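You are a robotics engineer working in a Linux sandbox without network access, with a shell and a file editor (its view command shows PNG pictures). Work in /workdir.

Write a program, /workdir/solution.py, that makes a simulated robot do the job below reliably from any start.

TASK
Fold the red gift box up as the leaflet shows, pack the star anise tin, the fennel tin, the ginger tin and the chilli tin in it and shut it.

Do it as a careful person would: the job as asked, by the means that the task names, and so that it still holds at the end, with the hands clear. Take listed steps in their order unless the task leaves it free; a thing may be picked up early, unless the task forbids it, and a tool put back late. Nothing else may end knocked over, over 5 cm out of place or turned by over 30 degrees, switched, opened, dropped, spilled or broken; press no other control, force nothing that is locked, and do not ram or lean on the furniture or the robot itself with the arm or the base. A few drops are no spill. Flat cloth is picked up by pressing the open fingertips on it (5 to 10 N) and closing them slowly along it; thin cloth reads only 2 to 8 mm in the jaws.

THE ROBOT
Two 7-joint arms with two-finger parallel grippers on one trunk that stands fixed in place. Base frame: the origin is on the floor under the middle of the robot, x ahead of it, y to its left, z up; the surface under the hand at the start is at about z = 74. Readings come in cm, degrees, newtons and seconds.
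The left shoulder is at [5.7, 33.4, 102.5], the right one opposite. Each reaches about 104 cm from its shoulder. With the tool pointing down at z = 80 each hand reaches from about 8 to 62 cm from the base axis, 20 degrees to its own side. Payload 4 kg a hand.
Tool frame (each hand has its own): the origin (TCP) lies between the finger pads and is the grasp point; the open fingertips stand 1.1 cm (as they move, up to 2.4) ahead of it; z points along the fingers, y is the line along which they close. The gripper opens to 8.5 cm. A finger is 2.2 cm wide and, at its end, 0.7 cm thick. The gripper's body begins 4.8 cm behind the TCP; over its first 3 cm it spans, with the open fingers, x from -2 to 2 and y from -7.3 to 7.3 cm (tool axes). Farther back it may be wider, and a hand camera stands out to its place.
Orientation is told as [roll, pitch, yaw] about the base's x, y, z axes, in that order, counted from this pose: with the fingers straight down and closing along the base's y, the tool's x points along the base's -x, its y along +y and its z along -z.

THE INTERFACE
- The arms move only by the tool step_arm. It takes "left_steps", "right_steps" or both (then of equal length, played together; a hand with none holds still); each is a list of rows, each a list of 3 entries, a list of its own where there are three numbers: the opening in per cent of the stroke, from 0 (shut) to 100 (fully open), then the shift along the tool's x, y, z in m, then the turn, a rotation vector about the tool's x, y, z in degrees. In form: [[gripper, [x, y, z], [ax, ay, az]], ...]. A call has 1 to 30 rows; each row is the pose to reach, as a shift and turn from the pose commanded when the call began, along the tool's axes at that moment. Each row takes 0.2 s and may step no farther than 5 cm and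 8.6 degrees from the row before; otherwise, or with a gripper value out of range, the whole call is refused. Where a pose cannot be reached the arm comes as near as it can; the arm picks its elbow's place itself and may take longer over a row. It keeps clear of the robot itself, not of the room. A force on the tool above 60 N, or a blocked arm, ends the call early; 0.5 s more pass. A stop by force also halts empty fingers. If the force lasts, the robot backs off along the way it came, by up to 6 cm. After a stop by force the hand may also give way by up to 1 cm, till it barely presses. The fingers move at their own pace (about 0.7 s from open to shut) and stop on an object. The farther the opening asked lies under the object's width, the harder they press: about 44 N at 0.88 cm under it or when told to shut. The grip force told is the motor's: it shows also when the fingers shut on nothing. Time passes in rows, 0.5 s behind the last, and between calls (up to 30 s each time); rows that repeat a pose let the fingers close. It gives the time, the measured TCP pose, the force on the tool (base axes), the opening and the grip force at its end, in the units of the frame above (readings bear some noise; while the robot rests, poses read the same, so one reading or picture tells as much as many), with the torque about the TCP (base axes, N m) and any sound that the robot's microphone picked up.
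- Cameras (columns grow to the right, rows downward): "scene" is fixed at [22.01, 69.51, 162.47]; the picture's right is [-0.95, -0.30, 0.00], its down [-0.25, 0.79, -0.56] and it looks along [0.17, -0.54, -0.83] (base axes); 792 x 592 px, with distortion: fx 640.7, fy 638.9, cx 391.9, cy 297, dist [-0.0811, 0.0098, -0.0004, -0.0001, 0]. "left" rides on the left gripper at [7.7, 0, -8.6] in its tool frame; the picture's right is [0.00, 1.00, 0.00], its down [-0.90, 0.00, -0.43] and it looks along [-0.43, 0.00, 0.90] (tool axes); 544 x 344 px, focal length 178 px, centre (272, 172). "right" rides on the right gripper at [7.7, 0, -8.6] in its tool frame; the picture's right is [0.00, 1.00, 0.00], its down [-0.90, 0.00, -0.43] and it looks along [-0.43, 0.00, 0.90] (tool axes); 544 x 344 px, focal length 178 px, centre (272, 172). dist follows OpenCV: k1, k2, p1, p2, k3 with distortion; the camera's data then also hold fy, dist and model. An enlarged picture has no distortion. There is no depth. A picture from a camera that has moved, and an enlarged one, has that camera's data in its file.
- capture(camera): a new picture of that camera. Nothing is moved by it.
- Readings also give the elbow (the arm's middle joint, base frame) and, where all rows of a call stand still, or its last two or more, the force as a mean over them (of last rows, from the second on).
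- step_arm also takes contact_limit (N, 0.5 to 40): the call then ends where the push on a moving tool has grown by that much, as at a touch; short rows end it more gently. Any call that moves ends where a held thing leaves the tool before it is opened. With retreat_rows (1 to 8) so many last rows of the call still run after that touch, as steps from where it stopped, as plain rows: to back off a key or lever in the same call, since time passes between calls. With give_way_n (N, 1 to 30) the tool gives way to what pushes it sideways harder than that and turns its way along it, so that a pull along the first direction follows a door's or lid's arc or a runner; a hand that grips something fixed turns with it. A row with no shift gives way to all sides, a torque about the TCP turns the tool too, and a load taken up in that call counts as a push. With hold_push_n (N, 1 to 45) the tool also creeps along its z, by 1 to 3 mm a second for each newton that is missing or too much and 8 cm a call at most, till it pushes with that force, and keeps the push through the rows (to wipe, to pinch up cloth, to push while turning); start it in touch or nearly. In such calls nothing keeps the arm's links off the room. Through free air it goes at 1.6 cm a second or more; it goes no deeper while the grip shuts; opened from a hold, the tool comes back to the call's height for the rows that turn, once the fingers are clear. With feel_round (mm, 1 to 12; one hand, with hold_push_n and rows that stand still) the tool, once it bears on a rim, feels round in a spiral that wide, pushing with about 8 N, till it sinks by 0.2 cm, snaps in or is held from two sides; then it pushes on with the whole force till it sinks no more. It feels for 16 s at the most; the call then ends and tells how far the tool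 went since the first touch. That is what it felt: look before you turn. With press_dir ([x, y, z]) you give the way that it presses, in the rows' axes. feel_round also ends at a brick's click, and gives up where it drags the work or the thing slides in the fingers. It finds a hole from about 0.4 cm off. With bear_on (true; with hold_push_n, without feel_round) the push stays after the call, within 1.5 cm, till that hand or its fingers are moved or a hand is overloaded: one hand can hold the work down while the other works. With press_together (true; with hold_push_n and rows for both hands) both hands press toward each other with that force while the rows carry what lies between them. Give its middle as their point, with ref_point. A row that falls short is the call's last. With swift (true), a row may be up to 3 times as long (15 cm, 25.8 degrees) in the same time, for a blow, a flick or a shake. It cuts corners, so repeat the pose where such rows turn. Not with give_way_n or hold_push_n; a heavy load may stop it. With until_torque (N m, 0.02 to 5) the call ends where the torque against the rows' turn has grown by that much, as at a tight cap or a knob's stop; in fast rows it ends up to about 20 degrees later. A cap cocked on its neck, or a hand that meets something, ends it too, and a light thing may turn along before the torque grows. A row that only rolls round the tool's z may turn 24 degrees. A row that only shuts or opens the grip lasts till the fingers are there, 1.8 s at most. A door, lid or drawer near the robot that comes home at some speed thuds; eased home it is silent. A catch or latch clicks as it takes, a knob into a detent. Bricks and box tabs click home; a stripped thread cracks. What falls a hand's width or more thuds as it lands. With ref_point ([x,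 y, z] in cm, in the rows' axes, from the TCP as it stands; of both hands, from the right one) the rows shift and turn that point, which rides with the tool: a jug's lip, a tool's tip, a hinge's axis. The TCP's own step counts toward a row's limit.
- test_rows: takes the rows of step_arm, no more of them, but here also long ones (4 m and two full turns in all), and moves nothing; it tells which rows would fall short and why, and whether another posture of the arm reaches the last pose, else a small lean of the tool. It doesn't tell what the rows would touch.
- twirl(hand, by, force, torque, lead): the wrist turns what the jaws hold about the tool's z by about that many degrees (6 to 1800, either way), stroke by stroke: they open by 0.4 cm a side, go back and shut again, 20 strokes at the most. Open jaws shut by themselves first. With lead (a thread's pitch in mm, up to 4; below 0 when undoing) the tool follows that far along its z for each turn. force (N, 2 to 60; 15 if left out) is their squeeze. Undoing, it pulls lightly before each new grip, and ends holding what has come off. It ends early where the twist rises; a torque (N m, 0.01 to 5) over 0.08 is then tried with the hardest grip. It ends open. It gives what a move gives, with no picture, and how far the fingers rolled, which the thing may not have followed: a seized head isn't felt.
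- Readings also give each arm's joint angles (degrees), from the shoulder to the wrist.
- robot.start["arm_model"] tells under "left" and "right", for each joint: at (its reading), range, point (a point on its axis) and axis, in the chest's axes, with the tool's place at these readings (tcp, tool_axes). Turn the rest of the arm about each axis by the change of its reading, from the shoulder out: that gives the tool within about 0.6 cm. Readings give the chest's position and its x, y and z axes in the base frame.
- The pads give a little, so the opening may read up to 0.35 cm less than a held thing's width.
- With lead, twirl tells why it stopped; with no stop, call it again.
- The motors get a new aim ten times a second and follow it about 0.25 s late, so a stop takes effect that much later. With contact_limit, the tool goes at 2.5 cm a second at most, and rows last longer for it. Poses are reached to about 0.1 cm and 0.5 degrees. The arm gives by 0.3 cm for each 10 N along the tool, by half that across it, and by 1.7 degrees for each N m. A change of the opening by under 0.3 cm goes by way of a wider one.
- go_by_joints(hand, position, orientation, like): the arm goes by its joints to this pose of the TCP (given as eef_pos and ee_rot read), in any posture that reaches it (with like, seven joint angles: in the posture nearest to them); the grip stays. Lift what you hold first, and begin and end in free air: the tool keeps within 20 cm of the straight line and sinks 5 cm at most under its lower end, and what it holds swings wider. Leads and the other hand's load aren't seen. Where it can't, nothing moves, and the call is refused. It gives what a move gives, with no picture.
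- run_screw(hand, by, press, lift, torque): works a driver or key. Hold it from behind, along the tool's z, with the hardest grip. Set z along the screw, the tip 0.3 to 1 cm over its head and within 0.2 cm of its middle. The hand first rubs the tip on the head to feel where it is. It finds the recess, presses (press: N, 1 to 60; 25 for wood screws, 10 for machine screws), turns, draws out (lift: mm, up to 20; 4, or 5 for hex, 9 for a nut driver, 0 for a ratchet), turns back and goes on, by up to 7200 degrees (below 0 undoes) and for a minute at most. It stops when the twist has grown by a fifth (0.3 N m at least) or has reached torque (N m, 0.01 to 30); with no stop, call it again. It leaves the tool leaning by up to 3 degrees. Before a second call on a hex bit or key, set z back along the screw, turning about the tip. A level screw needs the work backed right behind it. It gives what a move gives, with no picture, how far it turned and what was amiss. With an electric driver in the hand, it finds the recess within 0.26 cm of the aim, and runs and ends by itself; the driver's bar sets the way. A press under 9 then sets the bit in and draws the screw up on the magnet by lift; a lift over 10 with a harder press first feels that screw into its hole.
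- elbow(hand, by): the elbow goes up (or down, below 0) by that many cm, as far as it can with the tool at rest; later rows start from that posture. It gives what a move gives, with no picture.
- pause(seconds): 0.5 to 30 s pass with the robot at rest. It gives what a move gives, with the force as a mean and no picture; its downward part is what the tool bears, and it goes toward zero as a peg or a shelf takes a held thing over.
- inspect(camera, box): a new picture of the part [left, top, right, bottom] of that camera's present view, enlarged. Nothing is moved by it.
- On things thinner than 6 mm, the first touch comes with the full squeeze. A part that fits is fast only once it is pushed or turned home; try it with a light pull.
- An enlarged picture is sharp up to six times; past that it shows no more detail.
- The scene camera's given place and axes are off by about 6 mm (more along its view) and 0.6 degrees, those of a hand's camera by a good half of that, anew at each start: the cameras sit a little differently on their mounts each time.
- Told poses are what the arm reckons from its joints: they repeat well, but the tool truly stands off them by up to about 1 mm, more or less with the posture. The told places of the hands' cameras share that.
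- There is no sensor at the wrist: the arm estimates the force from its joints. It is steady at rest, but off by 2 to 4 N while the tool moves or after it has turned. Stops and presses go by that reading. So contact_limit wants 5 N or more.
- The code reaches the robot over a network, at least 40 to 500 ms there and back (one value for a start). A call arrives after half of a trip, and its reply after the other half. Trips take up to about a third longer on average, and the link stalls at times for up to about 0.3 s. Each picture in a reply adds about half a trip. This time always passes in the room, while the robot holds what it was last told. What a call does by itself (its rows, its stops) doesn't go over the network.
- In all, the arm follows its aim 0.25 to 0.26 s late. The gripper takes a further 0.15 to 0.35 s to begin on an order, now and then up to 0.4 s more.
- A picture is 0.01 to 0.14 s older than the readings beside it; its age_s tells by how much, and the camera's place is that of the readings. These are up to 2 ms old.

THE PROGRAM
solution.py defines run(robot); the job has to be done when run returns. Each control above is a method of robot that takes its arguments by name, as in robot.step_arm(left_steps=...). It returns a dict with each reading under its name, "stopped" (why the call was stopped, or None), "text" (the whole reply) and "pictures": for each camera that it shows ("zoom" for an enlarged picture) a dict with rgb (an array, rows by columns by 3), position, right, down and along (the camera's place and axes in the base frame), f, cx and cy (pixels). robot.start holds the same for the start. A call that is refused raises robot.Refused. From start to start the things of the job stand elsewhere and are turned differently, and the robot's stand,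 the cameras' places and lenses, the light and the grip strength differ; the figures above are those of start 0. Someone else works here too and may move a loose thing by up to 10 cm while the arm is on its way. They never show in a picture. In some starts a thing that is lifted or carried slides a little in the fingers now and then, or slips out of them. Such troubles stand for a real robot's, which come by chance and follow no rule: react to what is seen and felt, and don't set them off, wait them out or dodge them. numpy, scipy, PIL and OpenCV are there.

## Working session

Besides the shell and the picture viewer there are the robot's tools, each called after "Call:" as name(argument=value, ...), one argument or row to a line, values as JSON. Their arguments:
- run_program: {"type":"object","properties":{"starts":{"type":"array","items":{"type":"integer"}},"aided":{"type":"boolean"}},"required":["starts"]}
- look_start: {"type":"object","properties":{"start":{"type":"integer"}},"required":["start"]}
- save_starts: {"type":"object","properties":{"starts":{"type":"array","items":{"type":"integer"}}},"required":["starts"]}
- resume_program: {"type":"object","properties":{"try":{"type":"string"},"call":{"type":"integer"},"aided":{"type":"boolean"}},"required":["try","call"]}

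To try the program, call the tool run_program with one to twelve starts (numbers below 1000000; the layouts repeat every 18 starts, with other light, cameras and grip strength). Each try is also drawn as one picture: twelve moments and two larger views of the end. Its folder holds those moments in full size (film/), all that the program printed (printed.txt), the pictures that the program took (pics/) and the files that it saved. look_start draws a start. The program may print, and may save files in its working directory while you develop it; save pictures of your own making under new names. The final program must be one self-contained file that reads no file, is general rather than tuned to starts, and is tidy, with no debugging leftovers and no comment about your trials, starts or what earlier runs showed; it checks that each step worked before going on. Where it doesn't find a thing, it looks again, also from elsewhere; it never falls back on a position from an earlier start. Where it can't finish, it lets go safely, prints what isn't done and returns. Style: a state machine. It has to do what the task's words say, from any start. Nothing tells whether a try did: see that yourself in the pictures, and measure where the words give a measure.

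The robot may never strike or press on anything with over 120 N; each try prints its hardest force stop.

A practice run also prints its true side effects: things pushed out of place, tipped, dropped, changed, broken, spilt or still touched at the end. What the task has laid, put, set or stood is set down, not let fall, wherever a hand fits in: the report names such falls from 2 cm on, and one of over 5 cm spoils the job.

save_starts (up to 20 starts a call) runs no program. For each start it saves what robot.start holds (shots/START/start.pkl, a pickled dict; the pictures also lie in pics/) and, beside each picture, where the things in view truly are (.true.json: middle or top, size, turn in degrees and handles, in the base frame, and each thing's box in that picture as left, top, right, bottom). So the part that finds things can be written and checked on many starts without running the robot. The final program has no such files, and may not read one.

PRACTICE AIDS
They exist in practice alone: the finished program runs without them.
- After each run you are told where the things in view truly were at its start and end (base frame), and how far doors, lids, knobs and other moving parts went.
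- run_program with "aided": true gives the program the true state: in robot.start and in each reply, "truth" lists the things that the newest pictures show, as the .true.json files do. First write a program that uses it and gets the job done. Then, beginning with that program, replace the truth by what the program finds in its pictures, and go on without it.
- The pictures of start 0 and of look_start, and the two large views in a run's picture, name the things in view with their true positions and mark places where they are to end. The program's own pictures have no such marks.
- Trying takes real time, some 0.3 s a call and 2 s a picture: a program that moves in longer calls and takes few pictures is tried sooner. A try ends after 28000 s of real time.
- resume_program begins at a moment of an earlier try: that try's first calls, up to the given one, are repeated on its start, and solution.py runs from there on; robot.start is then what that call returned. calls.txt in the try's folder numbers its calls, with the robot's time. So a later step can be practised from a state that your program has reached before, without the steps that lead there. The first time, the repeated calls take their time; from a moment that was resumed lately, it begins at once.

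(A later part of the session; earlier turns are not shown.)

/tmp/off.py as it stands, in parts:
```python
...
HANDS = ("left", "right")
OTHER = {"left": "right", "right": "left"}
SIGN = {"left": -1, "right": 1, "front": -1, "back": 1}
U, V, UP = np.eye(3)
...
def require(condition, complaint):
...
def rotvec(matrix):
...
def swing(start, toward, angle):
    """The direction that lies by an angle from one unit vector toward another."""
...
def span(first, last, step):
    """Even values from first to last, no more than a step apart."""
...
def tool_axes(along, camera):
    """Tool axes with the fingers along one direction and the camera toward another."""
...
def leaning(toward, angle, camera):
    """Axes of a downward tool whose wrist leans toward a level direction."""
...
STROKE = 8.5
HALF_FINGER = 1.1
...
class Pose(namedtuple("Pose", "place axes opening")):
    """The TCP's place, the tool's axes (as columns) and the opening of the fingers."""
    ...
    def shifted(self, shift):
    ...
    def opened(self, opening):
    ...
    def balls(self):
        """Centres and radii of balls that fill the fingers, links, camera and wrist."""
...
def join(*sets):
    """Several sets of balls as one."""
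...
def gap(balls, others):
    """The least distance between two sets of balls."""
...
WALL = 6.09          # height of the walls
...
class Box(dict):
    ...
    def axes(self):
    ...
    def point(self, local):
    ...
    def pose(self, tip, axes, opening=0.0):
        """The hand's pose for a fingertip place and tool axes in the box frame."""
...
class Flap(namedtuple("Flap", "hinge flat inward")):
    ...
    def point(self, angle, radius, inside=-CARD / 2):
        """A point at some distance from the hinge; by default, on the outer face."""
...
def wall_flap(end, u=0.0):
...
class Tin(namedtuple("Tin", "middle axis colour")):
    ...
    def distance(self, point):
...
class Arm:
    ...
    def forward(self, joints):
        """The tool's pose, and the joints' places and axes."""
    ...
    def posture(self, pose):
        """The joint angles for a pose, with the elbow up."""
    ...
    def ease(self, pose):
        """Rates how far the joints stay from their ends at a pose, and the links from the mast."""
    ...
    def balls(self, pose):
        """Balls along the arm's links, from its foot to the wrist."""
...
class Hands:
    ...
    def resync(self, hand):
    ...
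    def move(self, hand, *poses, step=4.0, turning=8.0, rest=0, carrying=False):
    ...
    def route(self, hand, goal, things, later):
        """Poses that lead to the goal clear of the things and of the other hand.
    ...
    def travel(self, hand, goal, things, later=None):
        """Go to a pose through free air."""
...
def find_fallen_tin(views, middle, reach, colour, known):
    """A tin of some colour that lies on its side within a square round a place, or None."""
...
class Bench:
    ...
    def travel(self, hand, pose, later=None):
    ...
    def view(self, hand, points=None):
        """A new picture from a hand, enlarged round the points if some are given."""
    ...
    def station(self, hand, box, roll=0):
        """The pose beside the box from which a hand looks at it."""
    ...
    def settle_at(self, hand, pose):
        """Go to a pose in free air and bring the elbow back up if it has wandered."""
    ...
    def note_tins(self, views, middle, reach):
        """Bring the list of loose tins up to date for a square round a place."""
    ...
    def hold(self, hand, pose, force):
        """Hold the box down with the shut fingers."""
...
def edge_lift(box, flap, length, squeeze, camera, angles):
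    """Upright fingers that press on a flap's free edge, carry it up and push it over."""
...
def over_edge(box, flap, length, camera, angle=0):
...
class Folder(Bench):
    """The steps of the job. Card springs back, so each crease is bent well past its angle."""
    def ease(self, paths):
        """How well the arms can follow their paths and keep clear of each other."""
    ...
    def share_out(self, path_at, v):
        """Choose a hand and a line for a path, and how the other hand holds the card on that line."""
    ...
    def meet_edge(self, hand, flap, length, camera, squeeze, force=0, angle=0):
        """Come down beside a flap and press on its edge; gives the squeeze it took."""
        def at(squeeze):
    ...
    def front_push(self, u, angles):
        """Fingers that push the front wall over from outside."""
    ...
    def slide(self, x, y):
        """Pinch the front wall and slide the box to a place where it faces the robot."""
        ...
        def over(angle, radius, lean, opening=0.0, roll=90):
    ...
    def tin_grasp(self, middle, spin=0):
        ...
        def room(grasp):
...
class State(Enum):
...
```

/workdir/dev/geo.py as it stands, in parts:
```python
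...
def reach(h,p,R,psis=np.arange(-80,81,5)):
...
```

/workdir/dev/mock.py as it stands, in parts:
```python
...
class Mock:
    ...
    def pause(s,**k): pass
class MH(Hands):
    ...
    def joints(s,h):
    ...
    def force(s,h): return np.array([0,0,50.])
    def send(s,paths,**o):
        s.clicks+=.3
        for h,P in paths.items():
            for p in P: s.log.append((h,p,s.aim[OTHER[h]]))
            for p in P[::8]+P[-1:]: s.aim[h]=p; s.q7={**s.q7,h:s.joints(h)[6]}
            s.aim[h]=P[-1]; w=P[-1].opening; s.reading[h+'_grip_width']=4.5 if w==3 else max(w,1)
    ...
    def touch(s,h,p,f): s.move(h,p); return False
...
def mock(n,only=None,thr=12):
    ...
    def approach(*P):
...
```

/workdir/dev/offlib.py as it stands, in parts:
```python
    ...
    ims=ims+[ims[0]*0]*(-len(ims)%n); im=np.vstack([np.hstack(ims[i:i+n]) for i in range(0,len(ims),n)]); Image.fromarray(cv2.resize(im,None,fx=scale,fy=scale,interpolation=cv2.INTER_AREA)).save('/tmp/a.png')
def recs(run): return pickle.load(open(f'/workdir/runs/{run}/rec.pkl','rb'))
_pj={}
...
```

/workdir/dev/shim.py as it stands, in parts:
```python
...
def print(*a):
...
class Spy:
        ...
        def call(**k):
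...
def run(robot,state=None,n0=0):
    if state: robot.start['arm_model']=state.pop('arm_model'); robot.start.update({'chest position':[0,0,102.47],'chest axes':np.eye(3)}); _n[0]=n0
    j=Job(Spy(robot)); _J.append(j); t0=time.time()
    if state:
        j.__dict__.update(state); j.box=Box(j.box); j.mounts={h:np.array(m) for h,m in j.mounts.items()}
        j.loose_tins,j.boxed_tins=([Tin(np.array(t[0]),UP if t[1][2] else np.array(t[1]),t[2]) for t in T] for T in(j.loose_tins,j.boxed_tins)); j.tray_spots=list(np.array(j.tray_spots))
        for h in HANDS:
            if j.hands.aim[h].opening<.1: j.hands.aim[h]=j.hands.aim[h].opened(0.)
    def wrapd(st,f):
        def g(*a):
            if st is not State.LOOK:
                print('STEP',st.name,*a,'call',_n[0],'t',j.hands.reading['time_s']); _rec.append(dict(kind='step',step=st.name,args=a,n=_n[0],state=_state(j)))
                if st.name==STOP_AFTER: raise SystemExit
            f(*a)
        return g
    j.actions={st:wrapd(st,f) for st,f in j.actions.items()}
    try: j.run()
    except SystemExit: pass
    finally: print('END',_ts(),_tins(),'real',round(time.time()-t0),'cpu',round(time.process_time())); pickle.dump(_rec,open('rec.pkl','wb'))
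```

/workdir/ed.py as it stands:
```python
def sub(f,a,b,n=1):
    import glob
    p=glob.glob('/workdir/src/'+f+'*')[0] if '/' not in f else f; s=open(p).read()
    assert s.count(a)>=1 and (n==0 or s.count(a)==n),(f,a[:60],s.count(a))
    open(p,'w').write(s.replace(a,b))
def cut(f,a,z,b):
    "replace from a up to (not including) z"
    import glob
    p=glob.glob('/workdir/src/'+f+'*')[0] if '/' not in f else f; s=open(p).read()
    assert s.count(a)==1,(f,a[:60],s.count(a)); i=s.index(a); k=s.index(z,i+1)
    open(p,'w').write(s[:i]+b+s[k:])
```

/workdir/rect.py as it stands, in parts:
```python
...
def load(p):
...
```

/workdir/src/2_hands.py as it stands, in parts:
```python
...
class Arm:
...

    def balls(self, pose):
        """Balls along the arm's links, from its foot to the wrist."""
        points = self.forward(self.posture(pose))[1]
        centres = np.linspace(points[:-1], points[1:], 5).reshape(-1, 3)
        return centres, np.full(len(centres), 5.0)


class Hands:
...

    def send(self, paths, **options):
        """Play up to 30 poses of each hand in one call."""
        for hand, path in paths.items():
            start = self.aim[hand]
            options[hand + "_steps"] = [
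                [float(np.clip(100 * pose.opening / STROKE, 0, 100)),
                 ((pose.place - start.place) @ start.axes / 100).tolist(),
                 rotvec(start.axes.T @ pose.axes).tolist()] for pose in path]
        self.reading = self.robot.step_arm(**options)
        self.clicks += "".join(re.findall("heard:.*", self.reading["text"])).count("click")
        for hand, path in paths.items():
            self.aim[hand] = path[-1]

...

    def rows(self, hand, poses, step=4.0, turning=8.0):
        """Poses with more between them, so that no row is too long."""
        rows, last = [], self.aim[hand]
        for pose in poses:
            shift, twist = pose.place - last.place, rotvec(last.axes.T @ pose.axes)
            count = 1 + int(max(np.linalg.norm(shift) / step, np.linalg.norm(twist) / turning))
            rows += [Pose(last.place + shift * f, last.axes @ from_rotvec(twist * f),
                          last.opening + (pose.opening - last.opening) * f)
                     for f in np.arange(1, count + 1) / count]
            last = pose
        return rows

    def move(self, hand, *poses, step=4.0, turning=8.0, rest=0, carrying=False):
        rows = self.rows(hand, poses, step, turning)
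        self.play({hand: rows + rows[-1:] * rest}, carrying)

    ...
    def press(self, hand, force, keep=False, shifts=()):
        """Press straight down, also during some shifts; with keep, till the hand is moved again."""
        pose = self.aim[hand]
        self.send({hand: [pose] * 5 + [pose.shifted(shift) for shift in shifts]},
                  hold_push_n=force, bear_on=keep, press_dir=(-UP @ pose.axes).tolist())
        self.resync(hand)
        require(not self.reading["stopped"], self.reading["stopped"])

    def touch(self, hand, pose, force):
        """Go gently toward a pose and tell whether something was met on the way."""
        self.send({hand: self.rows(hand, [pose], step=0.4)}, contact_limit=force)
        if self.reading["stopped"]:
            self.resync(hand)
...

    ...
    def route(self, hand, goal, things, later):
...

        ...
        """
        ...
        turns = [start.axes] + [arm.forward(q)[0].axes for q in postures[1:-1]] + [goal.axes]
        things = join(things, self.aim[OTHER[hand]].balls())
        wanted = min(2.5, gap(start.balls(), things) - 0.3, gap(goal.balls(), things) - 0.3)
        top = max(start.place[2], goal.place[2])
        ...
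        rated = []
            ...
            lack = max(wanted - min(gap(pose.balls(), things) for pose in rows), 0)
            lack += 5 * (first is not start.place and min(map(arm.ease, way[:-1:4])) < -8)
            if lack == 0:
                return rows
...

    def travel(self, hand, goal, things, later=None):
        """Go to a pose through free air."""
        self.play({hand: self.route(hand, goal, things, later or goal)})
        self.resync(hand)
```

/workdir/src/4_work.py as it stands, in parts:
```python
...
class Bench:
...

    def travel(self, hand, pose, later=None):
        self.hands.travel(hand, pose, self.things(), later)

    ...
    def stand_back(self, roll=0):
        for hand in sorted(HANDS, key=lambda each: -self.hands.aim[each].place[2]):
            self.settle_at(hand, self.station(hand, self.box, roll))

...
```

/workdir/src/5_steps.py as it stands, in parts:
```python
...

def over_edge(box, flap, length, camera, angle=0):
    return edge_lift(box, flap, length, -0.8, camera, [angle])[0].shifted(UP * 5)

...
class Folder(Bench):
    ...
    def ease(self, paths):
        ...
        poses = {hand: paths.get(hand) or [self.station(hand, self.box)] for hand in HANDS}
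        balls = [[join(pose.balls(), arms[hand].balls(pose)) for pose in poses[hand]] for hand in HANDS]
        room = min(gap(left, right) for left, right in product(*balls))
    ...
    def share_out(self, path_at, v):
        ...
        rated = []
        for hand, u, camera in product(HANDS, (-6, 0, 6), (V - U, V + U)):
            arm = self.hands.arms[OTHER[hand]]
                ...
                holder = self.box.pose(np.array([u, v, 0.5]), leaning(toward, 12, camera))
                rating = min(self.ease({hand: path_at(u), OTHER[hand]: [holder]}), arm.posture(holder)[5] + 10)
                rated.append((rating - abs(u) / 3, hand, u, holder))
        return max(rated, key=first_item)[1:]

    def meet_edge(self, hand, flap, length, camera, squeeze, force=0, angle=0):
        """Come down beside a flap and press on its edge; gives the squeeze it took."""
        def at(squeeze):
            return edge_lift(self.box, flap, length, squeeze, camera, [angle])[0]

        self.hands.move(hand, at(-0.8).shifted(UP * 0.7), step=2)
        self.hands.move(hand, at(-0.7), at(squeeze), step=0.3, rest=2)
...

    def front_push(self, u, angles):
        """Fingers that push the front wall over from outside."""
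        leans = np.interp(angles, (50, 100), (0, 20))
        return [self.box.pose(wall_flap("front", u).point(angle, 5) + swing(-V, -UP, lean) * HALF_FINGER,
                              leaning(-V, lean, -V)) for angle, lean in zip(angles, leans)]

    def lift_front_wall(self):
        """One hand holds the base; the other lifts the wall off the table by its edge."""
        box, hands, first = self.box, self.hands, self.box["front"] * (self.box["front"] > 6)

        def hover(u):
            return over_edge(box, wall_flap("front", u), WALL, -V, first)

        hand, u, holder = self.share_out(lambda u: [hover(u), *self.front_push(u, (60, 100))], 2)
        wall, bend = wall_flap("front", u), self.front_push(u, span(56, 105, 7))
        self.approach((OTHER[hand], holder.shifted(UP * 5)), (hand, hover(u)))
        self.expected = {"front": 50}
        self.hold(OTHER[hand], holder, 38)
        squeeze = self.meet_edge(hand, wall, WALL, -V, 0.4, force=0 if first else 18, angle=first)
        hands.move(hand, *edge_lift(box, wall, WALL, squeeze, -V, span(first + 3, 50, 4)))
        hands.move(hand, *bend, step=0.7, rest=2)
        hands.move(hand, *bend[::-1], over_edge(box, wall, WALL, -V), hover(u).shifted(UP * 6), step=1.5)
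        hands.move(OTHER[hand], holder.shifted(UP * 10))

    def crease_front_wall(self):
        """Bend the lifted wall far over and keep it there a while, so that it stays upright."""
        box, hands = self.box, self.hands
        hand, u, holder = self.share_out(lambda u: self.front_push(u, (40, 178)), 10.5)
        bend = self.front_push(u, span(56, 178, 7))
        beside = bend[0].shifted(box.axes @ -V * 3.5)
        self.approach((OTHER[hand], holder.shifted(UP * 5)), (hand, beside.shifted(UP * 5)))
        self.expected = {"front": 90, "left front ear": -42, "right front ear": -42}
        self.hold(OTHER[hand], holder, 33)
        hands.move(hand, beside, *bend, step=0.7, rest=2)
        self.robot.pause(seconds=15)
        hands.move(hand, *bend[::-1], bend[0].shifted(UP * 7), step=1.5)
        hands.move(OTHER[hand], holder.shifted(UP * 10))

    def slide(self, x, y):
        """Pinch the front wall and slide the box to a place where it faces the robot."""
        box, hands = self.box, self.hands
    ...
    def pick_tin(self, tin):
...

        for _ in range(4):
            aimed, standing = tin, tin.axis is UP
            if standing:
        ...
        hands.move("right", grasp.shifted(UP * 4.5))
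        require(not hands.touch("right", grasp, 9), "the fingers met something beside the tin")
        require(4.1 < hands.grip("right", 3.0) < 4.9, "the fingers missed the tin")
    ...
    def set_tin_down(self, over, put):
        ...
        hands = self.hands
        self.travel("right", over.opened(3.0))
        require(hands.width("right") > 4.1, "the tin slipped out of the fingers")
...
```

```bash
cd /workdir && grep -A12 -m1 "STEP TIN fennel" runs/060_start17/log.txt | sed 's/ F=.*yaw=[-0-9.]*//' | cut -c1-250; echo; grep -A14 -m1 "STEP TIN fennel" runs/060_start7/log.txt | sed 's/ F=.*yaw=[-0-9.]*//' | cut -c1-250; grep -h "^  !" runs/060_start*/log.txt | sed 's/^  ! [0-9]* //; s/[0-9][0-9.]*/N/g' | cut -c1-130 | sort | uniq -c | sort -rn | head -20; python3 dev/rock.py 060; python3 dev/tins.py 060
```

```text
STEP TIN fennel call 348 t 909.9
  . 349 s r settle_at 890 F [-2 -2 -2] w 0.0 21.3  q [30, 5, 19, 106, -17, 61, -30]
  . 350 s r settle_at 890 F [ 0  0 -1] w 0.0 21.1  q [40, 5, 36, 100, -3, 72, -157]
  . 351 g r settle_at 892 F [ 0 -1 -2] w 0.0 20.9  q [14, 5, 6, 99, 0, 72, -161]
  tins 352 4 [0.05 0.07 0.11 0.36]
  . 353 s r pick_tin 1436 F [ 0 -2 -1] w 6.08 0.0 {'st': (47.1, 19.5, 75.9, 0), 'fe': (33.0, -31.4, 76.0, 0), 'gi': (43.9, -32.9, 76.0, 0), 'ch': (37.7, -37.6, 76.0, 0)} q [-10, 23, -20, 126, 14, 43, -1]
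  tins 354 2 [0.14 0.07]
  . 355 s r pick_tin 1449 F [-2 -1 -1] w 6.08 0.0 {'st': (47.1, 19.5, 75.9, 0), 'fe': (33.0, -31.4, 76.0, 0), 'gi': (43.9, -32.9, 76.0, 0), 'ch': (37.7, -37.6, 76.0, 0)} q [-8, 27, -18, 128, 17, 38, -4]
  . 356 s r touch 462 F [ 1  0 -1] w 6.08 0.1  q [-6, 34, -16, 129, 22, 29, -9]
  . 357 s r pick_tin 1451 F [1 0 0] w 4.52 29.3 {'st': (47.1, 19.5, 75.9, 0), 'fe': (33.0, -31.3, 76.0, 0), 'gi': (43.9, -32.9, 76.0, 0), 'ch': (37.7, -37.6, 76.0, 0)} q [-6, 34, -16, 130, 22, 29, -9]
  . 358 s r pick_tin 1454 F [-2  0 -2] w 4.52 28.6 {'st': (47.1, 19.5, 75.9, 0), 'fe': (33.0, -31.3, 83.5, 0), 'gi': (43.9, -32.9, 76.0, 0), 'ch': (37.7, -37.6, 76.0, 0)} q [-11, 23, -22, 126, 14, 44, -1]
  . 359 s r set_tin_down 1459 F [ 1  0 -1] w 2.95 0.0 {'st': (47.1, 19.5, 75.9, 0), 'fe': (37.8, 1.3, 75.6, 0), 'gi': (43.9, -32.9, 76.0, 0), 'ch': (37.7, -37.6, 76.0, 0)} q [22, 41, -50, 89, 40, 67, 63]
  ! 359 set_tin_down heard: thud

STEP TIN fennel call 345 t 1014.1
  . 346 s r settle_at 890 F [1 1 3] w 0.0 24.7  q [30, 5, 19, 106, -16, 61, -31]
  . 347 s r settle_at 890 F [ 1 -1  0] w 0.0 24.2  q [40, 4, 34, 100, -2, 72, -159]
  . 348 g r settle_at 892 F [1 0 0] w 0.0 24.2  q [8, 5, 0, 99, 1, 72, -162]
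  tins 349 4 [0.21 0.2  0.14 0.21]
  . 350 s r pick_tin 1436 F [2 0 3] w 0.0 24.5 {'st': (47.2, 19.5, 75.9, 0), 'fe': (30.2, -18.2, 76.0, 0), 'gi': (37.1, -9.5, 76.0, 0), 'ch': (37.9, -17.3, 76.0, 0)} q [10, 18, -27, 122, 18, 49, -16]
  . 351 s r pick_tin 1436 F [1 1 3] w 6.0 0.0 L=-15 T=53 lw=92 x=44.1 y=16.0 yaw=-90.0 {'st': (47.2, 19.5, 75.9, 0), 'fe': (30.2, -18.2, 76.0, 0), 'gi': (37.1, -9.5, 76.0, 0), 'ch': (37.9, -17.3, 76.0, 0)} q [10, 27, -37, 125, 31, 46, 11]
  tins 352 2 [0.25 0.32]
  . 353 s r pick_tin 1449 F [1 1 2] w 6.0 0.1 L=-15 T=53 lw=92 x=44.1 y=16.0 yaw=-90.0 {'st': (47.2, 19.5, 75.9, 0), 'fe': (32.2, -12.6, 76.0, 0), 'gi': (37.1, -9.5, 76.0, 0), 'ch': (37.9, -17.3, 76.0, 0)} q [13, 30, -34, 127, 35, 41, 6]
  . 354 s r touch 462 F [ 0 -1  0] w 6.0 0.0 L=-15 T=53 lw=92 x=44.1 y=16.0 yaw=-90.0  q [19, 36, -27, 129, 42, 34, -1]
  . 355 s r pick_tin 1451 F [ 0 -1  0] w 3.0 0.1 L=-15 T=53 lw=92 x=44.1 y=16.0 yaw=-90.0 {'st': (47.2, 19.5, 75.9, 0), 'fe': (32.2, -12.6, 76.0, 0), 'gi': (37.1, -9.5, 76.0, 0), 'ch': (37.9, -17.3, 76.0, 0)} q [19, 36, -27, 129, 42, 33, -1]
Trying to pack the fennel tin: the fingers missed the tin
  . 356 s r let_go 1019 F [ 0 -1  0] w 4.2 0.1 L=-15 T=53 lw=92 x=44.1 y=16.0 yaw=-90.0  q [19, 36, -27, 129, 42, 33, -1]
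  . 357 s r let_go 1023 F [-1 -1 -1] w 4.2 0.0 L=-15 T=53 lw=92 x=44.1 y=16.0 yaw=-90.0  q [10, 24, -39, 122, 27, 50, 13]
  . 358 s l settle_at 890 F [1 3 0] w 0.0 26.2 L=-15 T=53 lw=92 x=44.1 y=16.0 yaw=-90.0  q [-28, 13, 3, 112, -34, 67, -125]
      8 seat_tabs heard: click, click
      4 touch stopped in row N (right hand): the force on the tool changed by as much as was asked; the commanded pose now lies on the row
      4 approach right hand out of reach, approached as far as the arm can: row N (row N: the arm would meet the other arm; short by N cm 
      2 settle_at right hand out of reach, approached as far as the arm can: row N (row N: the arm would meet the other arm; short by N cm
      1 set_tin_down stopped in row N (right hand): the held thing left the tool; the commanded pose is now the measured one
      1 set_tin_down heard: thud
      1 roll_inner_wall stopped in row N (left hand): the held thing left the tool; the commanded pose is now the measured one
      1 lift_front_wall stopped in row N (left hand): the force on the tool passed its limit at N N (the readings are from after the stop)
0
10 | r 38N 68 68 76 76 80 CC | l 38N 69 73 80 CC
12
13
14
15
16
17 | r 29N 70 70 80 CC | l 28N 71 80 CC
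3
4 | r 44N 68 69 78 79 81 CC | l 19N 69 66 77 78 81 CC
7 | r 31N 70 70 79 80 80 CC | l 31N 70 70 80 CC
8
0
10 st fe gi ch 338:st(27.7, -19.6)->(27.7, -19.5, 83.6, 0) 340:st(41.7, 19.4)->(46.8, 19.5, 77.7, 0) 342:st(46.8, 19.5)->(46.8, 19.6, 75.9, 0) 358:fe(29.0, -27.3)->(28.9, -27.3, 83.5, 0) 360:fe(41.8, 12.9)->(47.1, 12.9, 77.7, 1) 362:fe(47.1, 12.9)->(47.1, 13.0, 75.9, 0) 379:gi(35.5, -18.1)->(35.4, -18.1, 83.5, 0) 381:gi(41.5, 19.5)->(41.5, 19.5, 77.6, 0) 383:gi(41.5, 19.5)->(41.5, 19.5, 75.9, 0) 400:ch(36.7, -25.9)->(36.7, -25.8, 83.4, 0) 402:ch(41.6, 12.9)->(41.6, 12.9, 77.7, 0) 404:ch(41.6, 12.9)->(41.6, 12.9, 75.9, 0)
12
13
14
15
16
17 st fe gi ch 338:st(39.2, -26.7)->(39.2, -26.7, 83.4, 0) 340:st(41.7, 19.5)->(47.0, 19.6, 77.7, 0) 342:st(47.0, 19.6)->(47.1, 19.5, 75.9, 0) 358:fe(33.0, -31.3)->(33.0, -31.3, 83.5, 0) 359:fe(33.0, -31.3)->(37.8, 1.3, 75.6, 0) 378:fe(37.9, 1.2)->(37.9, 1.2, 83.2, 0) 380:fe(42.0, 13.0)->(47.3, 12.9, 77.3, 0) 382:fe(47.3, 12.9)->(47.3, 12.9, 75.9, 0) 399:gi(44.0, -32.9)->(43.9, -32.8, 83.5, 0) 401:gi(41.6, 19.6)->(41.8, 19.5, 77.8, 0) 403:gi(41.8, 19.5)->(41.8, 19.4, 75.9, 0) 420:ch(37.7, -37.6)->(37.7, -37.6, 83.5, 0) 422:ch(41.8, 12.9)->(41.7, 13.0, 77.6, 0) 424:ch(41.7, 13.0)->(41.7, 13.0, 75.9, 0)
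3
4 st fe gi ch 378:st(42.4, -41.2)->(42.4, -41.2, 83.5, 0) 380:st(41.9, 19.5)->(47.2, 19.5, 77.8, 0) 382:st(47.2, 19.5)->(47.2, 19.5, 75.9, 0) 399:fe(47.9, -35.5)->(47.8, -35.5, 83.5, 0) 401:fe(41.5, 12.9)->(47.1, 12.9, 78.1, 0) 403:fe(47.1, 12.9)->(47.0, 12.9, 75.9, 0) 417:gi(36.8, -35.8)->(41.7, -36.2, 76.0, 0) 430:gi(41.7, -36.2)->(43.4, -36.4, 76.0, 0) 436:gi(43.5, -36.3)->(43.4, -36.3, 83.4, 0) 438:gi(41.7, 19.5)->(41.5, 19.6, 77.7, 0) 440:gi(41.5, 19.6)->(41.6, 19.6, 75.9, 0) 457:ch(42.2, -30.2)->(42.1, -30.2, 83.4, 0) 459:ch(41.4, 13.0)->(41.5, 12.9, 77.7, 0) 461:ch(41.5, 12.9)->(41.5, 12.9, 75.9, 0)
7 st fe gi ch 335:st(29.2, -10.5)->(29.2, -10.5, 83.5, 0) 337:st(41.9, 19.4)->(47.2, 19.5, 77.8, 0) 339:st(47.2, 19.5)->(47.2, 19.5, 75.9, 0) 353:fe(30.2, -18.2)->(32.2, -12.6, 76.0, 0) 373:fe(32.2, -12.6)->(32.1, -12.7, 83.4, 0) 375:fe(42.0, 12.8)->(47.2, 12.9, 77.7, 0) 377:fe(47.2, 12.9)->(47.2, 12.9, 75.9, 0) 394:gi(37.0, -9.5)->(37.0, -9.5, 83.6, 0) 396:gi(42.0, 19.4)->(42.0, 19.5, 77.7, 0) 398:gi(42.0, 19.5)->(42.0, 19.5, 75.9, 0) 415:ch(37.9, -17.4)->(37.9, -17.3, 83.5, 0) 417:ch(42.0, 12.8)->(41.9, 12.9, 77.7, 0) 419:ch(41.9, 12.9)->(42.0, 12.9, 75.9, 0)
8
```

```bash
cd /workdir && python3 - <<'E'
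from ed import *
# arms in routes
sub('2','''    def balls(self, pose):
        """Balls along the arm's links, from its foot to the wrist."""
        points = self.forward(self.posture(pose))[1]
''','''    def balls(self, joints):
        """Balls along the arm's links, from its foot to the wrist."""
        points = self.forward(joints)[1]
''')
sub('5','join(pose.balls(), arms[hand].balls(pose)) for pose in poses[hand]] for hand in HANDS]','join(pose.balls(), arms[hand].balls(arms[hand].posture(pose))) for pose in poses[hand]]\n                 for hand in HANDS]')
sub('2','''        things = join(things, self.aim[OTHER[hand]].balls())
''','''        other_arm = self.arms[OTHER[hand]].balls(self.joints(OTHER[hand]))
        things = join(things, self.aim[OTHER[hand]].balls(), other_arm)
''')
sub('2','''            lack += 5 * (first is not start.place and min(map(arm.ease, way[:-1:4])) < -8)
''','''            lack += max(1 - min(gap(arm.balls(arm.posture(pose)), other_arm) for pose in way[:-1:4]), 0)
            lack += 5 * (first is not start.place and min(map(arm.ease, way[:-1:4])) < -8)
''')
sub('2','''    def travel(self, hand, goal, things, later=None):
        """Go to a pose through free air."""
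        self.play({hand: self.route(hand, goal, things, later or goal)})
''','''    def travel(self, hand, goal, things, later=None, carrying=False):
        """Go to a pose through free air."""
        self.play(hand, self.route(hand, goal, things, later or goal), carrying)
''')
sub('4','''    def travel(self, hand, pose, later=None):
        self.hands.travel(hand, pose, self.things(), later)''','''    def travel(self, hand, pose, later=None, carrying=False):
        self.hands.travel(hand, pose, self.things(), later, carrying)''')
sub('5','self.travel("right", over.opened(3.0))','self.travel("right", over.opened(3.0), carrying=True)')
# single-hand send/play
cut('2','    def send(self, paths, **options):','    def rows(self','''    def send(self, hand, rows, **options):
        """Play up to 30 poses in one call."""
        start = self.aim[hand]
        options[hand + "_steps"] = [
            [float(np.clip(100 * pose.opening / STROKE, 0, 100)),
             ((pose.place - start.place) @ start.axes / 100).tolist(),
             rotvec(start.axes.T @ pose.axes).tolist()] for pose in rows]
        self.reading = self.robot.step_arm(**options)
        self.clicks += "".join(re.findall("heard:.*", self.reading["text"])).count("click")
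        self.aim[hand] = rows[-1]

    def play(self, hand, rows, carrying=False):
        """Play poses row by row, going on after harmless interruptions."""
        while rows:
            self.send(hand, rows[:30])
            stop = self.reading["stopped"]
            short = re.search(r"out of reach.*?row (\\d+).*short by ([\\d.]+) cm and ([\\d.]+)",
                              self.reading["text"])
            if not stop and not short:
                rows = rows[30:]
                continue
            row = short or re.search(r"row (\\d+)", stop)
            done = int(row[1]) if row else 30
            self.aim[hand] = rows[:done][-1]
            self.resync(hand)
            require(not stop or ("left the tool" in stop and not carrying), stop)
            require(not short or (float(short[2]) < 1.5 and float(short[3]) < 10),
                    "a pose is out of reach")
            rows = self.rows(hand, rows[done:])

''')
sub('2','self.play({hand: rows + rows[-1:] * rest}, carrying)','self.play(hand, rows + rows[-1:] * rest, carrying)')
sub('2','self.send({hand: [pose] * 5 + [pose.shifted(shift) for shift in shifts]},','self.send(hand, [pose] * 5 + [pose.shifted(shift) for shift in shifts],')
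sub('2','self.send({hand: self.rows(hand, [pose], step=0.4)}, contact_limit=force)','self.send(hand, self.rows(hand, [pose], step=0.4), contact_limit=force)')
# front wall
sub('5','product(HANDS, (-6, 0, 6), (V - U, V + U))','product(HANDS, (-6, -3.5, 3.5, 6), (V - U, V + U))')
sub('5','''def over_edge(box, flap, length, camera, angle=0):
    return edge_lift(box, flap, length, -0.8, camera, [angle])[0].shifted(UP * 5)''','''def over_edge(box, flap, length, camera):
    return edge_lift(box, flap, length, -0.8, camera, [0])[0].shifted(UP * 5)''')
sub('5','squeeze, force=0, angle=0):','squeeze, force=0):')
sub('5','Come down beside a flap and press','Come down beside a flat flap and press')
sub('5','squeeze, camera, [angle])[0]\n\n        self.hands.move(hand, at(-0.8)','squeeze, camera, [0])[0]\n\n        self.hands.move(hand, at(-0.8)')
cut('5','    def front_push(self, u, angles):','    def slide(self','''    def front_push(self, u, angles):
        """Fingers that reach below the front wall's lifted edge and push the wall up and over."""
        poses = []
        for angle in angles:
            lean = np.interp(angle, (50, 100), (0, 20))
            contact = wall_flap("front", u).point(angle, np.interp(angle, (35, 60), (5.5, 5)))
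            contact[2] = max(contact[2] - np.interp(angle, (45, 70), (1.0, 0)), 0.3)
            poses.append(self.box.pose(contact + swing(-V, -UP, lean) * HALF_FINGER, leaning(-V, lean, -V)))
        return poses

    def lift_front_wall(self):
        """One hand holds the base; the other lifts the wall off the table by its edge and raises it."""
        box, hands = self.box, self.hands
        hand, u, holder = self.share_out(lambda u: self.front_push(u, (0, 60, 100)), 2)
        wall = wall_flap("front", u)
        hover = over_edge(box, wall, WALL, -V)
        self.approach((OTHER[hand], holder.shifted(UP * 5)), (hand, hover))
        self.expected = {"front": 52}
        self.hold(OTHER[hand], holder, 38)
        if box["front"] < 9:
            squeeze = self.meet_edge(hand, wall, WALL, -V, 0.4, force=16)
            hands.move(hand, *edge_lift(box, wall, WALL, squeeze, -V, span(3, 50, 4)), rest=2)
            hands.move(hand, *edge_lift(box, wall, WALL, -0.8, -V, [42]), hover, step=0.6)
        hands.move(hand, hover.shifted(-UP * 4.6), step=1.5)
        hands.move(hand, *self.front_push(u, span(max(box["front"] - 8, 12), 105, 4)), step=0.7, rest=2)
        hands.move(hand, *self.front_push(u, span(105, 45, 7)), hover, hover.shifted(UP * 5), step=1.5)
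        hands.move(OTHER[hand], holder.shifted(UP * 10))

    def crease_front_wall(self):
        """Bend the lifted wall far over and keep it there a while, so that it stays upright."""
        box, hands = self.box, self.hands
        hand, u, holder = self.share_out(lambda u: self.front_push(u, (20, 178)), 10.5)
        hover = over_edge(box, wall_flap("front", u), WALL, -V)
        self.approach((OTHER[hand], holder.shifted(UP * 5)), (hand, hover))
        self.expected = {"front": 90, "left front ear": -42, "right front ear": -42}
        self.hold(OTHER[hand], holder, 33)
        hands.move(hand, hover.shifted(-UP * 3), *self.front_push(u, span(30, 178, 7)), step=0.7, rest=2)
        self.robot.pause(seconds=15)
        hands.move(hand, *self.front_push(u, span(178, 56, 7)), hover.shifted(UP * 5), step=1.5)
        hands.move(OTHER[hand], holder.shifted(UP * 10))

''')
# second, lower look before the grasp
cut('5','        for _ in range(4):\n            aimed, standing','        require(not hands.touch("right", grasp, 9)','''        height = 7
        for _ in range(6):
            aimed, standing = tin, tin.axis is UP
            if height == 7 and standing:
                grasp = max((self.tin_grasp(tin.middle, spin) for spin in range(0, 360, 10)), key=handiness)
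            elif height == 7:
                grasp = Pose(tin.middle + UP * 0.9, tool_axes(-UP, tin.axis), 6.0)
            self.travel("right", grasp.shifted(UP * height))
            views = [self.view("right", tin.middle + 9 * np.array([U, V, -U, -V]))]
            if standing:
                self.note_tins(views, tin.middle, 12)
            else:
                self.loose_tins = [other for other in self.loose_tins if other is not tin]
                self.loose_tins += filter(None, [find_fallen_tin(views, tin.middle, 5, tin.colour, self.loose_tins)])
            tin = min(self.loose_tins + self.boxed_tins, key=lambda each: each.distance(aimed.middle), default=None)
            require(tin and tin.distance(aimed.middle) < 3.5, "the tin is no longer where it was")
            grasp = grasp.shifted(tin.middle - aimed.middle)
            if tin.distance(aimed.middle) > 0.7:
                height = 7
            elif height == 7:
                height = 3.5
            else:
                break
        require(room(grasp) > -0.1, "there is no room for the fingers beside the tin")
''')
f='/workdir/dev/mock.py'
sub(f,"def send(s,paths,**o):\n        s.clicks+=.3\n        for h,P in paths.items():","def send(s,h,P,**o):\n        s.clicks+=.3\n        if 1:")
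E
grep -n "send(\|play(" src/*.py; cat > dev/resume.py <<'E'
"resume.py run call [extra python lines]: stub that resumes the state machine at a recorded step"
import sys,pickle
run,n=sys.argv[1],int(sys.argv[2])
r=[r for r in pickle.load(open(f'/workdir/runs/{run}/rec.pkl','rb')) if r.get('kind')=='step' and r['n']==n][0]
st=dict(r['state']); s=int(run.split('start')[1].split('_')[0])
import os
st['arm_model']=pickle.load(open(f'/workdir/shots/{s if os.path.exists(f"/workdir/shots/{s}") else 0}/start.pkl','rb'))['arm_model']
print(f'_run=run\ndef run(robot): _run(robot,{st!r},{n})'.replace('np.float64',''))
E
for n in $(seq 0 17); do echo $n; done | xargs -P 2 -I{} bash -c 'cat src/[1-9]_*.py dev/offlib.py dev/mock.py > /tmp/m{}.py; cat >> /tmp/m{}.py <<E
_so=Folder.share_out
def so(s,*a):
    r=_so(s,*a); print({},r[0],r[1],end="; "); return r
Folder.share_out=so
t=time.process_time(); mock({},[State.FRONT_EDGE,State.FRONT_WALL]); print({},"cpu",round(time.process_time()-t))
E
python3 /tmp/m{}.py' 2>&1 | cut -c1-220
```

```text
src/2_hands.py:89:    def send(self, hand, rows, **options):
src/2_hands.py:100:    def play(self, hand, rows, carrying=False):
src/2_hands.py:103:            self.send(hand, rows[:30])
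src/2_hands.py:133:        self.play(hand, rows + rows[-1:] * rest, carrying)
src/2_hands.py:144:        self.send(hand, [pose] * 5 + [pose.shifted(shift) for shift in shifts],
src/2_hands.py:151:        self.send(hand, self.rows(hand, [pose], step=0.4), contact_limit=force)
src/2_hands.py:200:        self.play(hand, self.route(hand, goal, things, later or goal), carrying)
1 right -6; 1 right -6; 1 cpu 4
0 right 6; 0 right 3.5; 0 cpu 4
2 right 6; 2 right 6; 2 cpu 3
3 left -6; 3 FRONT_EDGE [] TROUBLE there is no free way for the right hand
3 cpu 5
4 left -6; 4 FRONT_EDGE [] 187  left ease 6 @24/31 q[-2, 26, -12, 139, -120, 3, -35]
4 right -3.5; 4 FRONT_WALL [] TROUBLE there is no free way for the right hand
4 cpu 4
5 right 6; 5 right 6; 5 cpu 6
6 right 6; 6 FRONT_EDGE [] 187  right ease 7 @24/31 q[82, 47, 1, 84, 25, 49, 81]
6 right 6; 6 FRONT_WALL [] 148  right ease 7 @14/21 q[82, 47, 1, 85, 26, 48, 80]
6 cpu 5
7 right 6; 7 right 3.5; 7 cpu 4
8 right 3.5; 8 right 6; 8 cpu 4
9 right 6; 9 right 6; 9 cpu 3
10 right 6; 10 right 6; 10 cpu 4
11 right -6; 11 right -6; 11 SLIDE [36, 28] 232  left ease 5 @22/32 q[20, 23, 0, 140, 0, 17, 70] right q7 -175..179
11 cpu 3
12 right 3.5; 12 right 3.5; 12 cpu 4
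13 right 3.5; 13 right 3.5; 13 FRONT_WALL [] 154  right ease 10 @0/24 q[22, -9, -1, 135, -39, 40, 163]
13 SLIDE [38, 28] 106  left ease 8 @14/20 q[20, 24, 0, 137, 0, 19, -110]
13 cpu 4
14 right 6; 14 FRONT_EDGE [] 187  right ease 12 @24/31 q[79, 47, 1, 85, 25, 51, 73]
14 right 6; 14 FRONT_WALL [] 148  right ease 12 @14/21 q[79, 47, 1, 85, 26, 51, 73]
14 cpu 3
15 right 3.5; 15 right 3.5; 15 cpu 5
16 right 6; 16 right 3.5; 16 cpu 4
17 right 6; 17 right 3.5; 17 cpu 4
```

```bash
cd /workdir && for n in 3 4; do cat src/[1-9]_*.py dev/offlib.py dev/mock.py | python3 -c "
import sys
s=sys.stdin.read()
s=s.replace('''            rated.append((lack, rows))''','''            rated.append((lack, rows)); print(hand,start.place.round(),first.round(),last.round(),goal.place.round(),round(lack,1),'wanted',round(wanted,1),'hand-arm',round(min(gap(p.balls(),other_arm) for p in rows),1),'things',round(min(gap(p.balls(),things) for p in rows),1),'links',[round(gap(arm.balls(arm.posture(p)),other_arm)) for p in way[:-1:4]],'ease',[round(arm.ease(p)) for p in way[:-1:4]])''')
print(s+'\nmock($n,[State.FRONT_EDGE,State.FRONT_WALL])')" > /tmp/m.py; python3 /tmp/m.py | tail -14 | cut -c1-220; done
```

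```text
left [44. 46. 99.] [51. 24. 99.] [51. 24. 99.] [51. 12. 81.] 6.2 wanted 2.5 hand-arm -3.5 things -3.7 links [1, 4, 5, 5] ease [31, 46, 43, 48]
right [41. 25. 87.] [41. 25. 87.] [44.  8. 99.] [44.  8. 99.] 17.8 wanted 0.6 hand-arm -8.9 things -8.9 links [3, -7, -2, 4] ease [17, 46, 56, 33]
right [41. 25. 87.] [41. 25. 99.] [44.  8. 99.] [44.  8. 99.] 22.2 wanted 0.6 hand-arm -8.4 things -8.4 links [-4, -7, -2, 4] ease [-21, 34, 56, 33]
right [41. 25. 87.] [ 41.  25. 105.] [ 44.   8. 105.] [44.  8. 99.] 22.6 wanted 0.6 hand-arm -8.5 things -8.5 links [-7, -7, -4, 4] ease [-44, 22, 49, 41]
right [41. 25. 87.] [ 41.  25. 111.] [ 44.   8. 111.] [44.  8. 99.] 21.0 wanted 0.6 hand-arm -6.9 things -6.9 links [-8, -7, -4, 4] ease [-73, 4, 38, 46]
right [41. 25. 87.] [33. 25. 99.] [33. 25. 99.] [44.  8. 99.] 16.1 wanted 0.6 hand-arm -7.9 things -7.9 links [-5, -7, -5, 2] ease [7, 33, 39, 37]
right [41. 25. 87.] [36.  8. 99.] [36.  8. 99.] [44.  8. 99.] 10.0 wanted 0.6 hand-arm -5.6 things -5.6 links [-3, 2, 7, 10] ease [38, 47, 49, 34]
right [41. 25. 87.] [33. 13. 99.] [33. 13. 99.] [44.  8. 99.] 11.3 wanted 0.6 hand-arm -5.1 things -5.1 links [-5, -1, 4, 9] ease [32, 41, 47, 39]
right [41. 25. 87.] [36. -4. 99.] [36. -4. 99.] [44.  8. 99.] 4.7 wanted 0.6 hand-arm -4.1 things -4.1 links [8, 12, 15, 19] ease [47, 46, 36, 17]
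right [41. 25. 87.] [41. 25. 99.] [41. 25. 99.] [44.  8. 99.] 21.9 wanted 0.6 hand-arm -7.3 things -7.3 links [-4, -7, -8, -3] ease [-21, 24, 49, 46]
right [41. 25. 87.] [44.  8. 99.] [44.  8. 99.] [44.  8. 99.] 16.6 wanted 0.6 hand-arm -9.2 things -9.2 links [-6, -2, 1, 4] ease [34, 44, 59, 33]
right [41. 25. 87.] [41. 13. 99.] [41. 13. 99.] [44.  8. 99.] 18.4 wanted 0.6 hand-arm -8.7 things -8.7 links [-8, -5, -1, 3] ease [28, 41, 55, 45]
right [41. 25. 87.] [44. -4. 99.] [44. -4. 99.] [44.  8. 99.] 6.9 wanted 0.6 hand-arm -6.3 things -6.3 links [5, 8, 12, 15] ease [45, 50, 49, 13]
3 FRONT_EDGE [] TROUBLE there is no free way for the right hand
4 FRONT_EDGE [] 187  left ease 6 @24/31 q[-2, 26, -12, 139, -120, 3, -35]
right [41. -4. 99.] [41. -4. 99.] [34. 25. 81.] [34. 25. 81.] 8.3 wanted 2.5 hand-arm -3.4 things -3.4 links [18, 8, -1, 2] ease [14, 38, 50, 37]
right [41. -4. 99.] [41. -4. 99.] [34. 25. 99.] [34. 25. 81.] 19.1 wanted 2.5 hand-arm -8.0 things -8.0 links [18, 7, -3, -8] ease [14, 44, 48, 24]
right [41. -4. 99.] [ 41.  -4. 105.] [ 34.  25. 105.] [34. 25. 81.] 18.8 wanted 2.5 hand-arm -8.0 things -8.0 links [18, 7, -3, -7] ease [23, 49, 38, 9]
right [41. -4. 99.] [ 41.  -4. 111.] [ 34.  25. 111.] [34. 25. 81.] 24.5 wanted 2.5 hand-arm -7.8 things -7.8 links [19, 8, -4, -8] ease [30, 45, 27, -23]
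right [41. -4. 99.] [33. -4. 99.] [33. -4. 99.] [34. 25. 81.] 4.2 wanted 2.5 hand-arm -1.7 things -1.7 links [21, 19, 16, 14] ease [19, 31, 40, 45]
right [41. -4. 99.] [26. 25. 99.] [26. 25. 99.] [34. 25. 81.] 19.8 wanted 2.5 hand-arm -8.5 things -8.5 links [4, 1, -4, -8] ease [29, 32, 30, 24]
right [41. -4. 99.] [ 33. -16.  99.] [ 33. -16.  99.] [34. 25. 81.] 3.3 wanted 2.5 hand-arm -0.8 things -0.8 links [32, 30, 27, 25] ease [-4, 13, 31, 32]
right [41. -4. 99.] [26. 13. 99.] [26. 13. 99.] [34. 25. 81.] 4.0 wanted 2.5 hand-arm -1.5 things -1.5 links [13, 9, 5, 1] ease [32, 42, 39, 31]
right [41. -4. 99.] [41. -4. 99.] [41. -4. 99.] [34. 25. 81.] 6.1 wanted 2.5 hand-arm -3.6 things -3.6 links [18, 16, 13, 11] ease [14, 30, 48, 49]
right [41. -4. 99.] [34. 25. 99.] [34. 25. 99.] [34. 25. 81.] 19.7 wanted 2.5 hand-arm -7.9 things -7.9 links [1, -4, -8, -8] ease [37, 41, 40, 24]
right [41. -4. 99.] [ 41. -16.  99.] [ 41. -16.  99.] [34. 25. 81.] 5.0 wanted 2.5 hand-arm -2.5 things -2.5 links [29, 27, 24, 22] ease [-4, 13, 33, 43]
right [41. -4. 99.] [34. 13. 99.] [34. 13. 99.] [34. 25. 81.] 10.9 wanted 2.5 hand-arm -5.0 things -5.0 links [7, 4, 0, -2] ease [39, 49, 46, 40]
4 FRONT_WALL [] TROUBLE there is no free way for the right hand
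```

```bash
cd /workdir && python3 - <<'E'
from ed import *
sub('5','''                rating = min(self.ease({hand: path_at(u), OTHER[hand]: [holder]}), arm.posture(holder)[5] + 10)
                rated.append((rating - abs(u) / 3, hand, u, holder))''','''                rating = min(self.ease({hand: path_at(u), OTHER[hand]: [holder]}), arm.posture(holder)[5] + 10)
                crossing = max(0, SIGN[hand] * (path_at(u)[0].place[1] - holder.place[1]))
                rated.append((rating - abs(u) / 3 - 2 * crossing, hand, u, holder))''')
sub('4','''        for hand in sorted(HANDS, key=lambda each: -self.hands.aim[each].place[2]):
            self.settle_at(hand, self.station(hand, self.box, roll))''','''        """Take the hands to their stations; the one that reaches farther out goes first."""
        for hand in sorted(HANDS, key=lambda each: -self.hands.aim[each].place @ (U + UP)):
            self.settle_at(hand, self.station(hand, self.box, roll))''')
E
cat > /tmp/so.py <<'E'
_so=Folder.share_out
def so(s,*a):
    r=_so(s,*a); print(r[0],r[1],'cross',round(SIGN[r[0]]*(a[0](r[1])[0].place[1]-r[2].place[1])),'ease',round(s.ease({r[0]:a[0](r[1]),OTHER[r[0]]:[r[2]]})),end="; "); return r
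Folder.share_out=so
n=int(sys.argv[1]); print(n,end=': '); mock(n,[State.FRONT_EDGE,State.FRONT_WALL]); print()
E
cat src/[1-9]_*.py dev/offlib.py dev/mock.py /tmp/so.py > /tmp/m.py; seq 0 17 | xargs -P 2 -I{} python3 /tmp/m.py {} 2>&1 | grep . | cut -c1-220
```

```text
1: right -6 cross -8 ease 27; right -6 cross -12 ease 27; 
0: left -6 cross -4 ease -10; 0 FRONT_EDGE [] 187  left ease -10 @24/31 q[-18, 23, -16, 155, 0, -15, -161]
right 3.5 cross 6 ease 25; 
2: right 6 cross -2 ease 18; right 6 cross -3 ease 24; 
3: right -3.5 cross -12 ease 18; right -3.5 cross -19 ease 10; 3 FRONT_WALL [] 178  left ease 10 @5/12 q[-15, 33, -4, 135, -50, 12, -19]
4: left -6 cross -9 ease 6; 4 FRONT_EDGE [] 187  left ease 6 @24/31 q[-2, 26, -12, 139, -120, 3, -35]
left -6 cross -13 ease 12; 4 FRONT_WALL [] 144  left ease 7 @14/21 q[-12, 29, -26, 138, -52, -5, -102]
6: right 6 cross 0 ease 6; 6 FRONT_EDGE [] 187  right ease 7 @24/31 q[82, 47, 1, 84, 25, 49, 81]
right 6 cross 0 ease 14; 6 FRONT_WALL [] 148  right ease 7 @14/21 q[82, 47, 1, 85, 26, 48, 80]
5: right 6 cross -2 ease 26; right 6 cross -3 ease 31; 
7: right 6 cross -1 ease 16; right 3.5 cross -1 ease 23; 
8: right 3.5 cross -14 ease 32; right 6 cross -21 ease 32; 
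9: right 6 cross 0 ease 18; right 6 cross -1 ease 25; 
10: right 6 cross -15 ease 32; right 6 cross -22 ease 26; 
11: right -6 cross -11 ease 4; right -6 cross -17 ease 4; 11 SLIDE [36, 28] 232  left ease 5 @22/32 q[20, 23, 0, 140, 0, 17, 70] right q7 -175..179
12: right 3.5 cross -15 ease 32; right 3.5 cross -23 ease 36; 
13: right 3.5 cross 4 ease 24; right 3.5 cross 6 ease 32; 13 FRONT_WALL [] 154  right ease 10 @0/24 q[22, -9, -1, 135, -39, 40, 163]
13 SLIDE [38, 28] 106  left ease 8 @14/20 q[20, 24, 0, 137, 0, 19, -110]
14: right 6 cross 3 ease 6; 14 FRONT_EDGE [] 187  right ease 12 @24/31 q[79, 47, 1, 85, 25, 51, 73]
right 6 cross 5 ease 20; 14 FRONT_WALL [] 148  right ease 12 @14/21 q[79, 47, 1, 85, 26, 51, 73]
15: right 3.5 cross -4 ease 32; right 3.5 cross -6 ease 36; 
16: right 6 cross 6 ease 7; right 3.5 cross 8 ease 23; 
17: right 6 cross 6 ease 15; right 3.5 cross 9 ease 25; 
```

```bash
cd /workdir && python3 - <<'E'
from ed import *
sub('5','''crossing = max(0, SIGN[hand] * (path_at(u)[0].place[1] - holder.place[1]))
                rated.append((rating - abs(u) / 3 - 2 * crossing, hand, u, holder))''','''crossing = SIGN[hand] * (path_at(u)[0].place[1] - holder.place[1])
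                rated.append((rating - abs(u) / 3 - 3 * max(crossing - 6, 0), hand, u, holder))''')
E
cat src/[1-9]_*.py dev/offlib.py dev/mock.py /tmp/so.py > /tmp/m.py; seq 0 17 | xargs -P 2 -I{} python3 /tmp/m.py {} 2>&1 | grep . | cut -c1-220
```

```text
1: right -6 cross -8 ease 27; right -6 cross -12 ease 27; 
0: right 6 cross 4 ease -6; right 3.5 cross 6 ease 25; 
2: right 6 cross -2 ease 18; right 6 cross -3 ease 24; 
3: right -3.5 cross -12 ease 18; right -3.5 cross -19 ease 10; 3 FRONT_WALL [] 178  left ease 10 @5/12 q[-15, 33, -4, 135, -50, 12, -19]
4: left -6 cross -9 ease 6; 4 FRONT_EDGE [] 187  left ease 6 @24/31 q[-2, 26, -12, 139, -120, 3, -35]
left -6 cross -13 ease 12; 4 FRONT_WALL [] 144  left ease 7 @14/21 q[-12, 29, -26, 138, -52, -5, -102]
5: right 6 cross -2 ease 26; right 6 cross -3 ease 31; 
6: right 6 cross 0 ease 6; 6 FRONT_EDGE [] 187  right ease 7 @24/31 q[82, 47, 1, 84, 25, 49, 81]
right 6 cross 0 ease 14; 6 FRONT_WALL [] 148  right ease 7 @14/21 q[82, 47, 1, 85, 26, 48, 80]
7: right 6 cross -1 ease 16; right 3.5 cross -1 ease 23; 
8: right 3.5 cross -14 ease 32; right 6 cross -21 ease 32; 
9: right 6 cross 0 ease 18; right 6 cross -1 ease 25; 
10: right 6 cross -15 ease 32; right 6 cross -22 ease 26; 
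11: right -6 cross -11 ease 4; right -6 cross -17 ease 4; 11 SLIDE [36, 28] 232  left ease 5 @22/32 q[20, 23, 0, 140, 0, 17, 70] right q7 -175..179
12: right 3.5 cross -15 ease 32; right 3.5 cross -23 ease 36; 
13: right 3.5 cross 4 ease 24; right 3.5 cross 6 ease 32; 13 FRONT_WALL [] 154  right ease 10 @0/24 q[22, -9, -1, 135, -39, 40, 163]
13 SLIDE [38, 28] 106  left ease 8 @14/20 q[20, 24, 0, 137, 0, 19, -110]
14: right 6 cross 3 ease 6; 14 FRONT_EDGE [] 187  right ease 12 @24/31 q[79, 47, 1, 85, 25, 51, 73]
right 6 cross 5 ease 20; 14 FRONT_WALL [] 148  right ease 12 @14/21 q[79, 47, 1, 85, 26, 51, 73]
15: right 3.5 cross -4 ease 32; right 3.5 cross -6 ease 36; 
16: right 6 cross 6 ease 7; right 3.5 cross 8 ease 23; 
17: right 6 cross 6 ease 15; right 3.5 cross 9 ease 25; 
```

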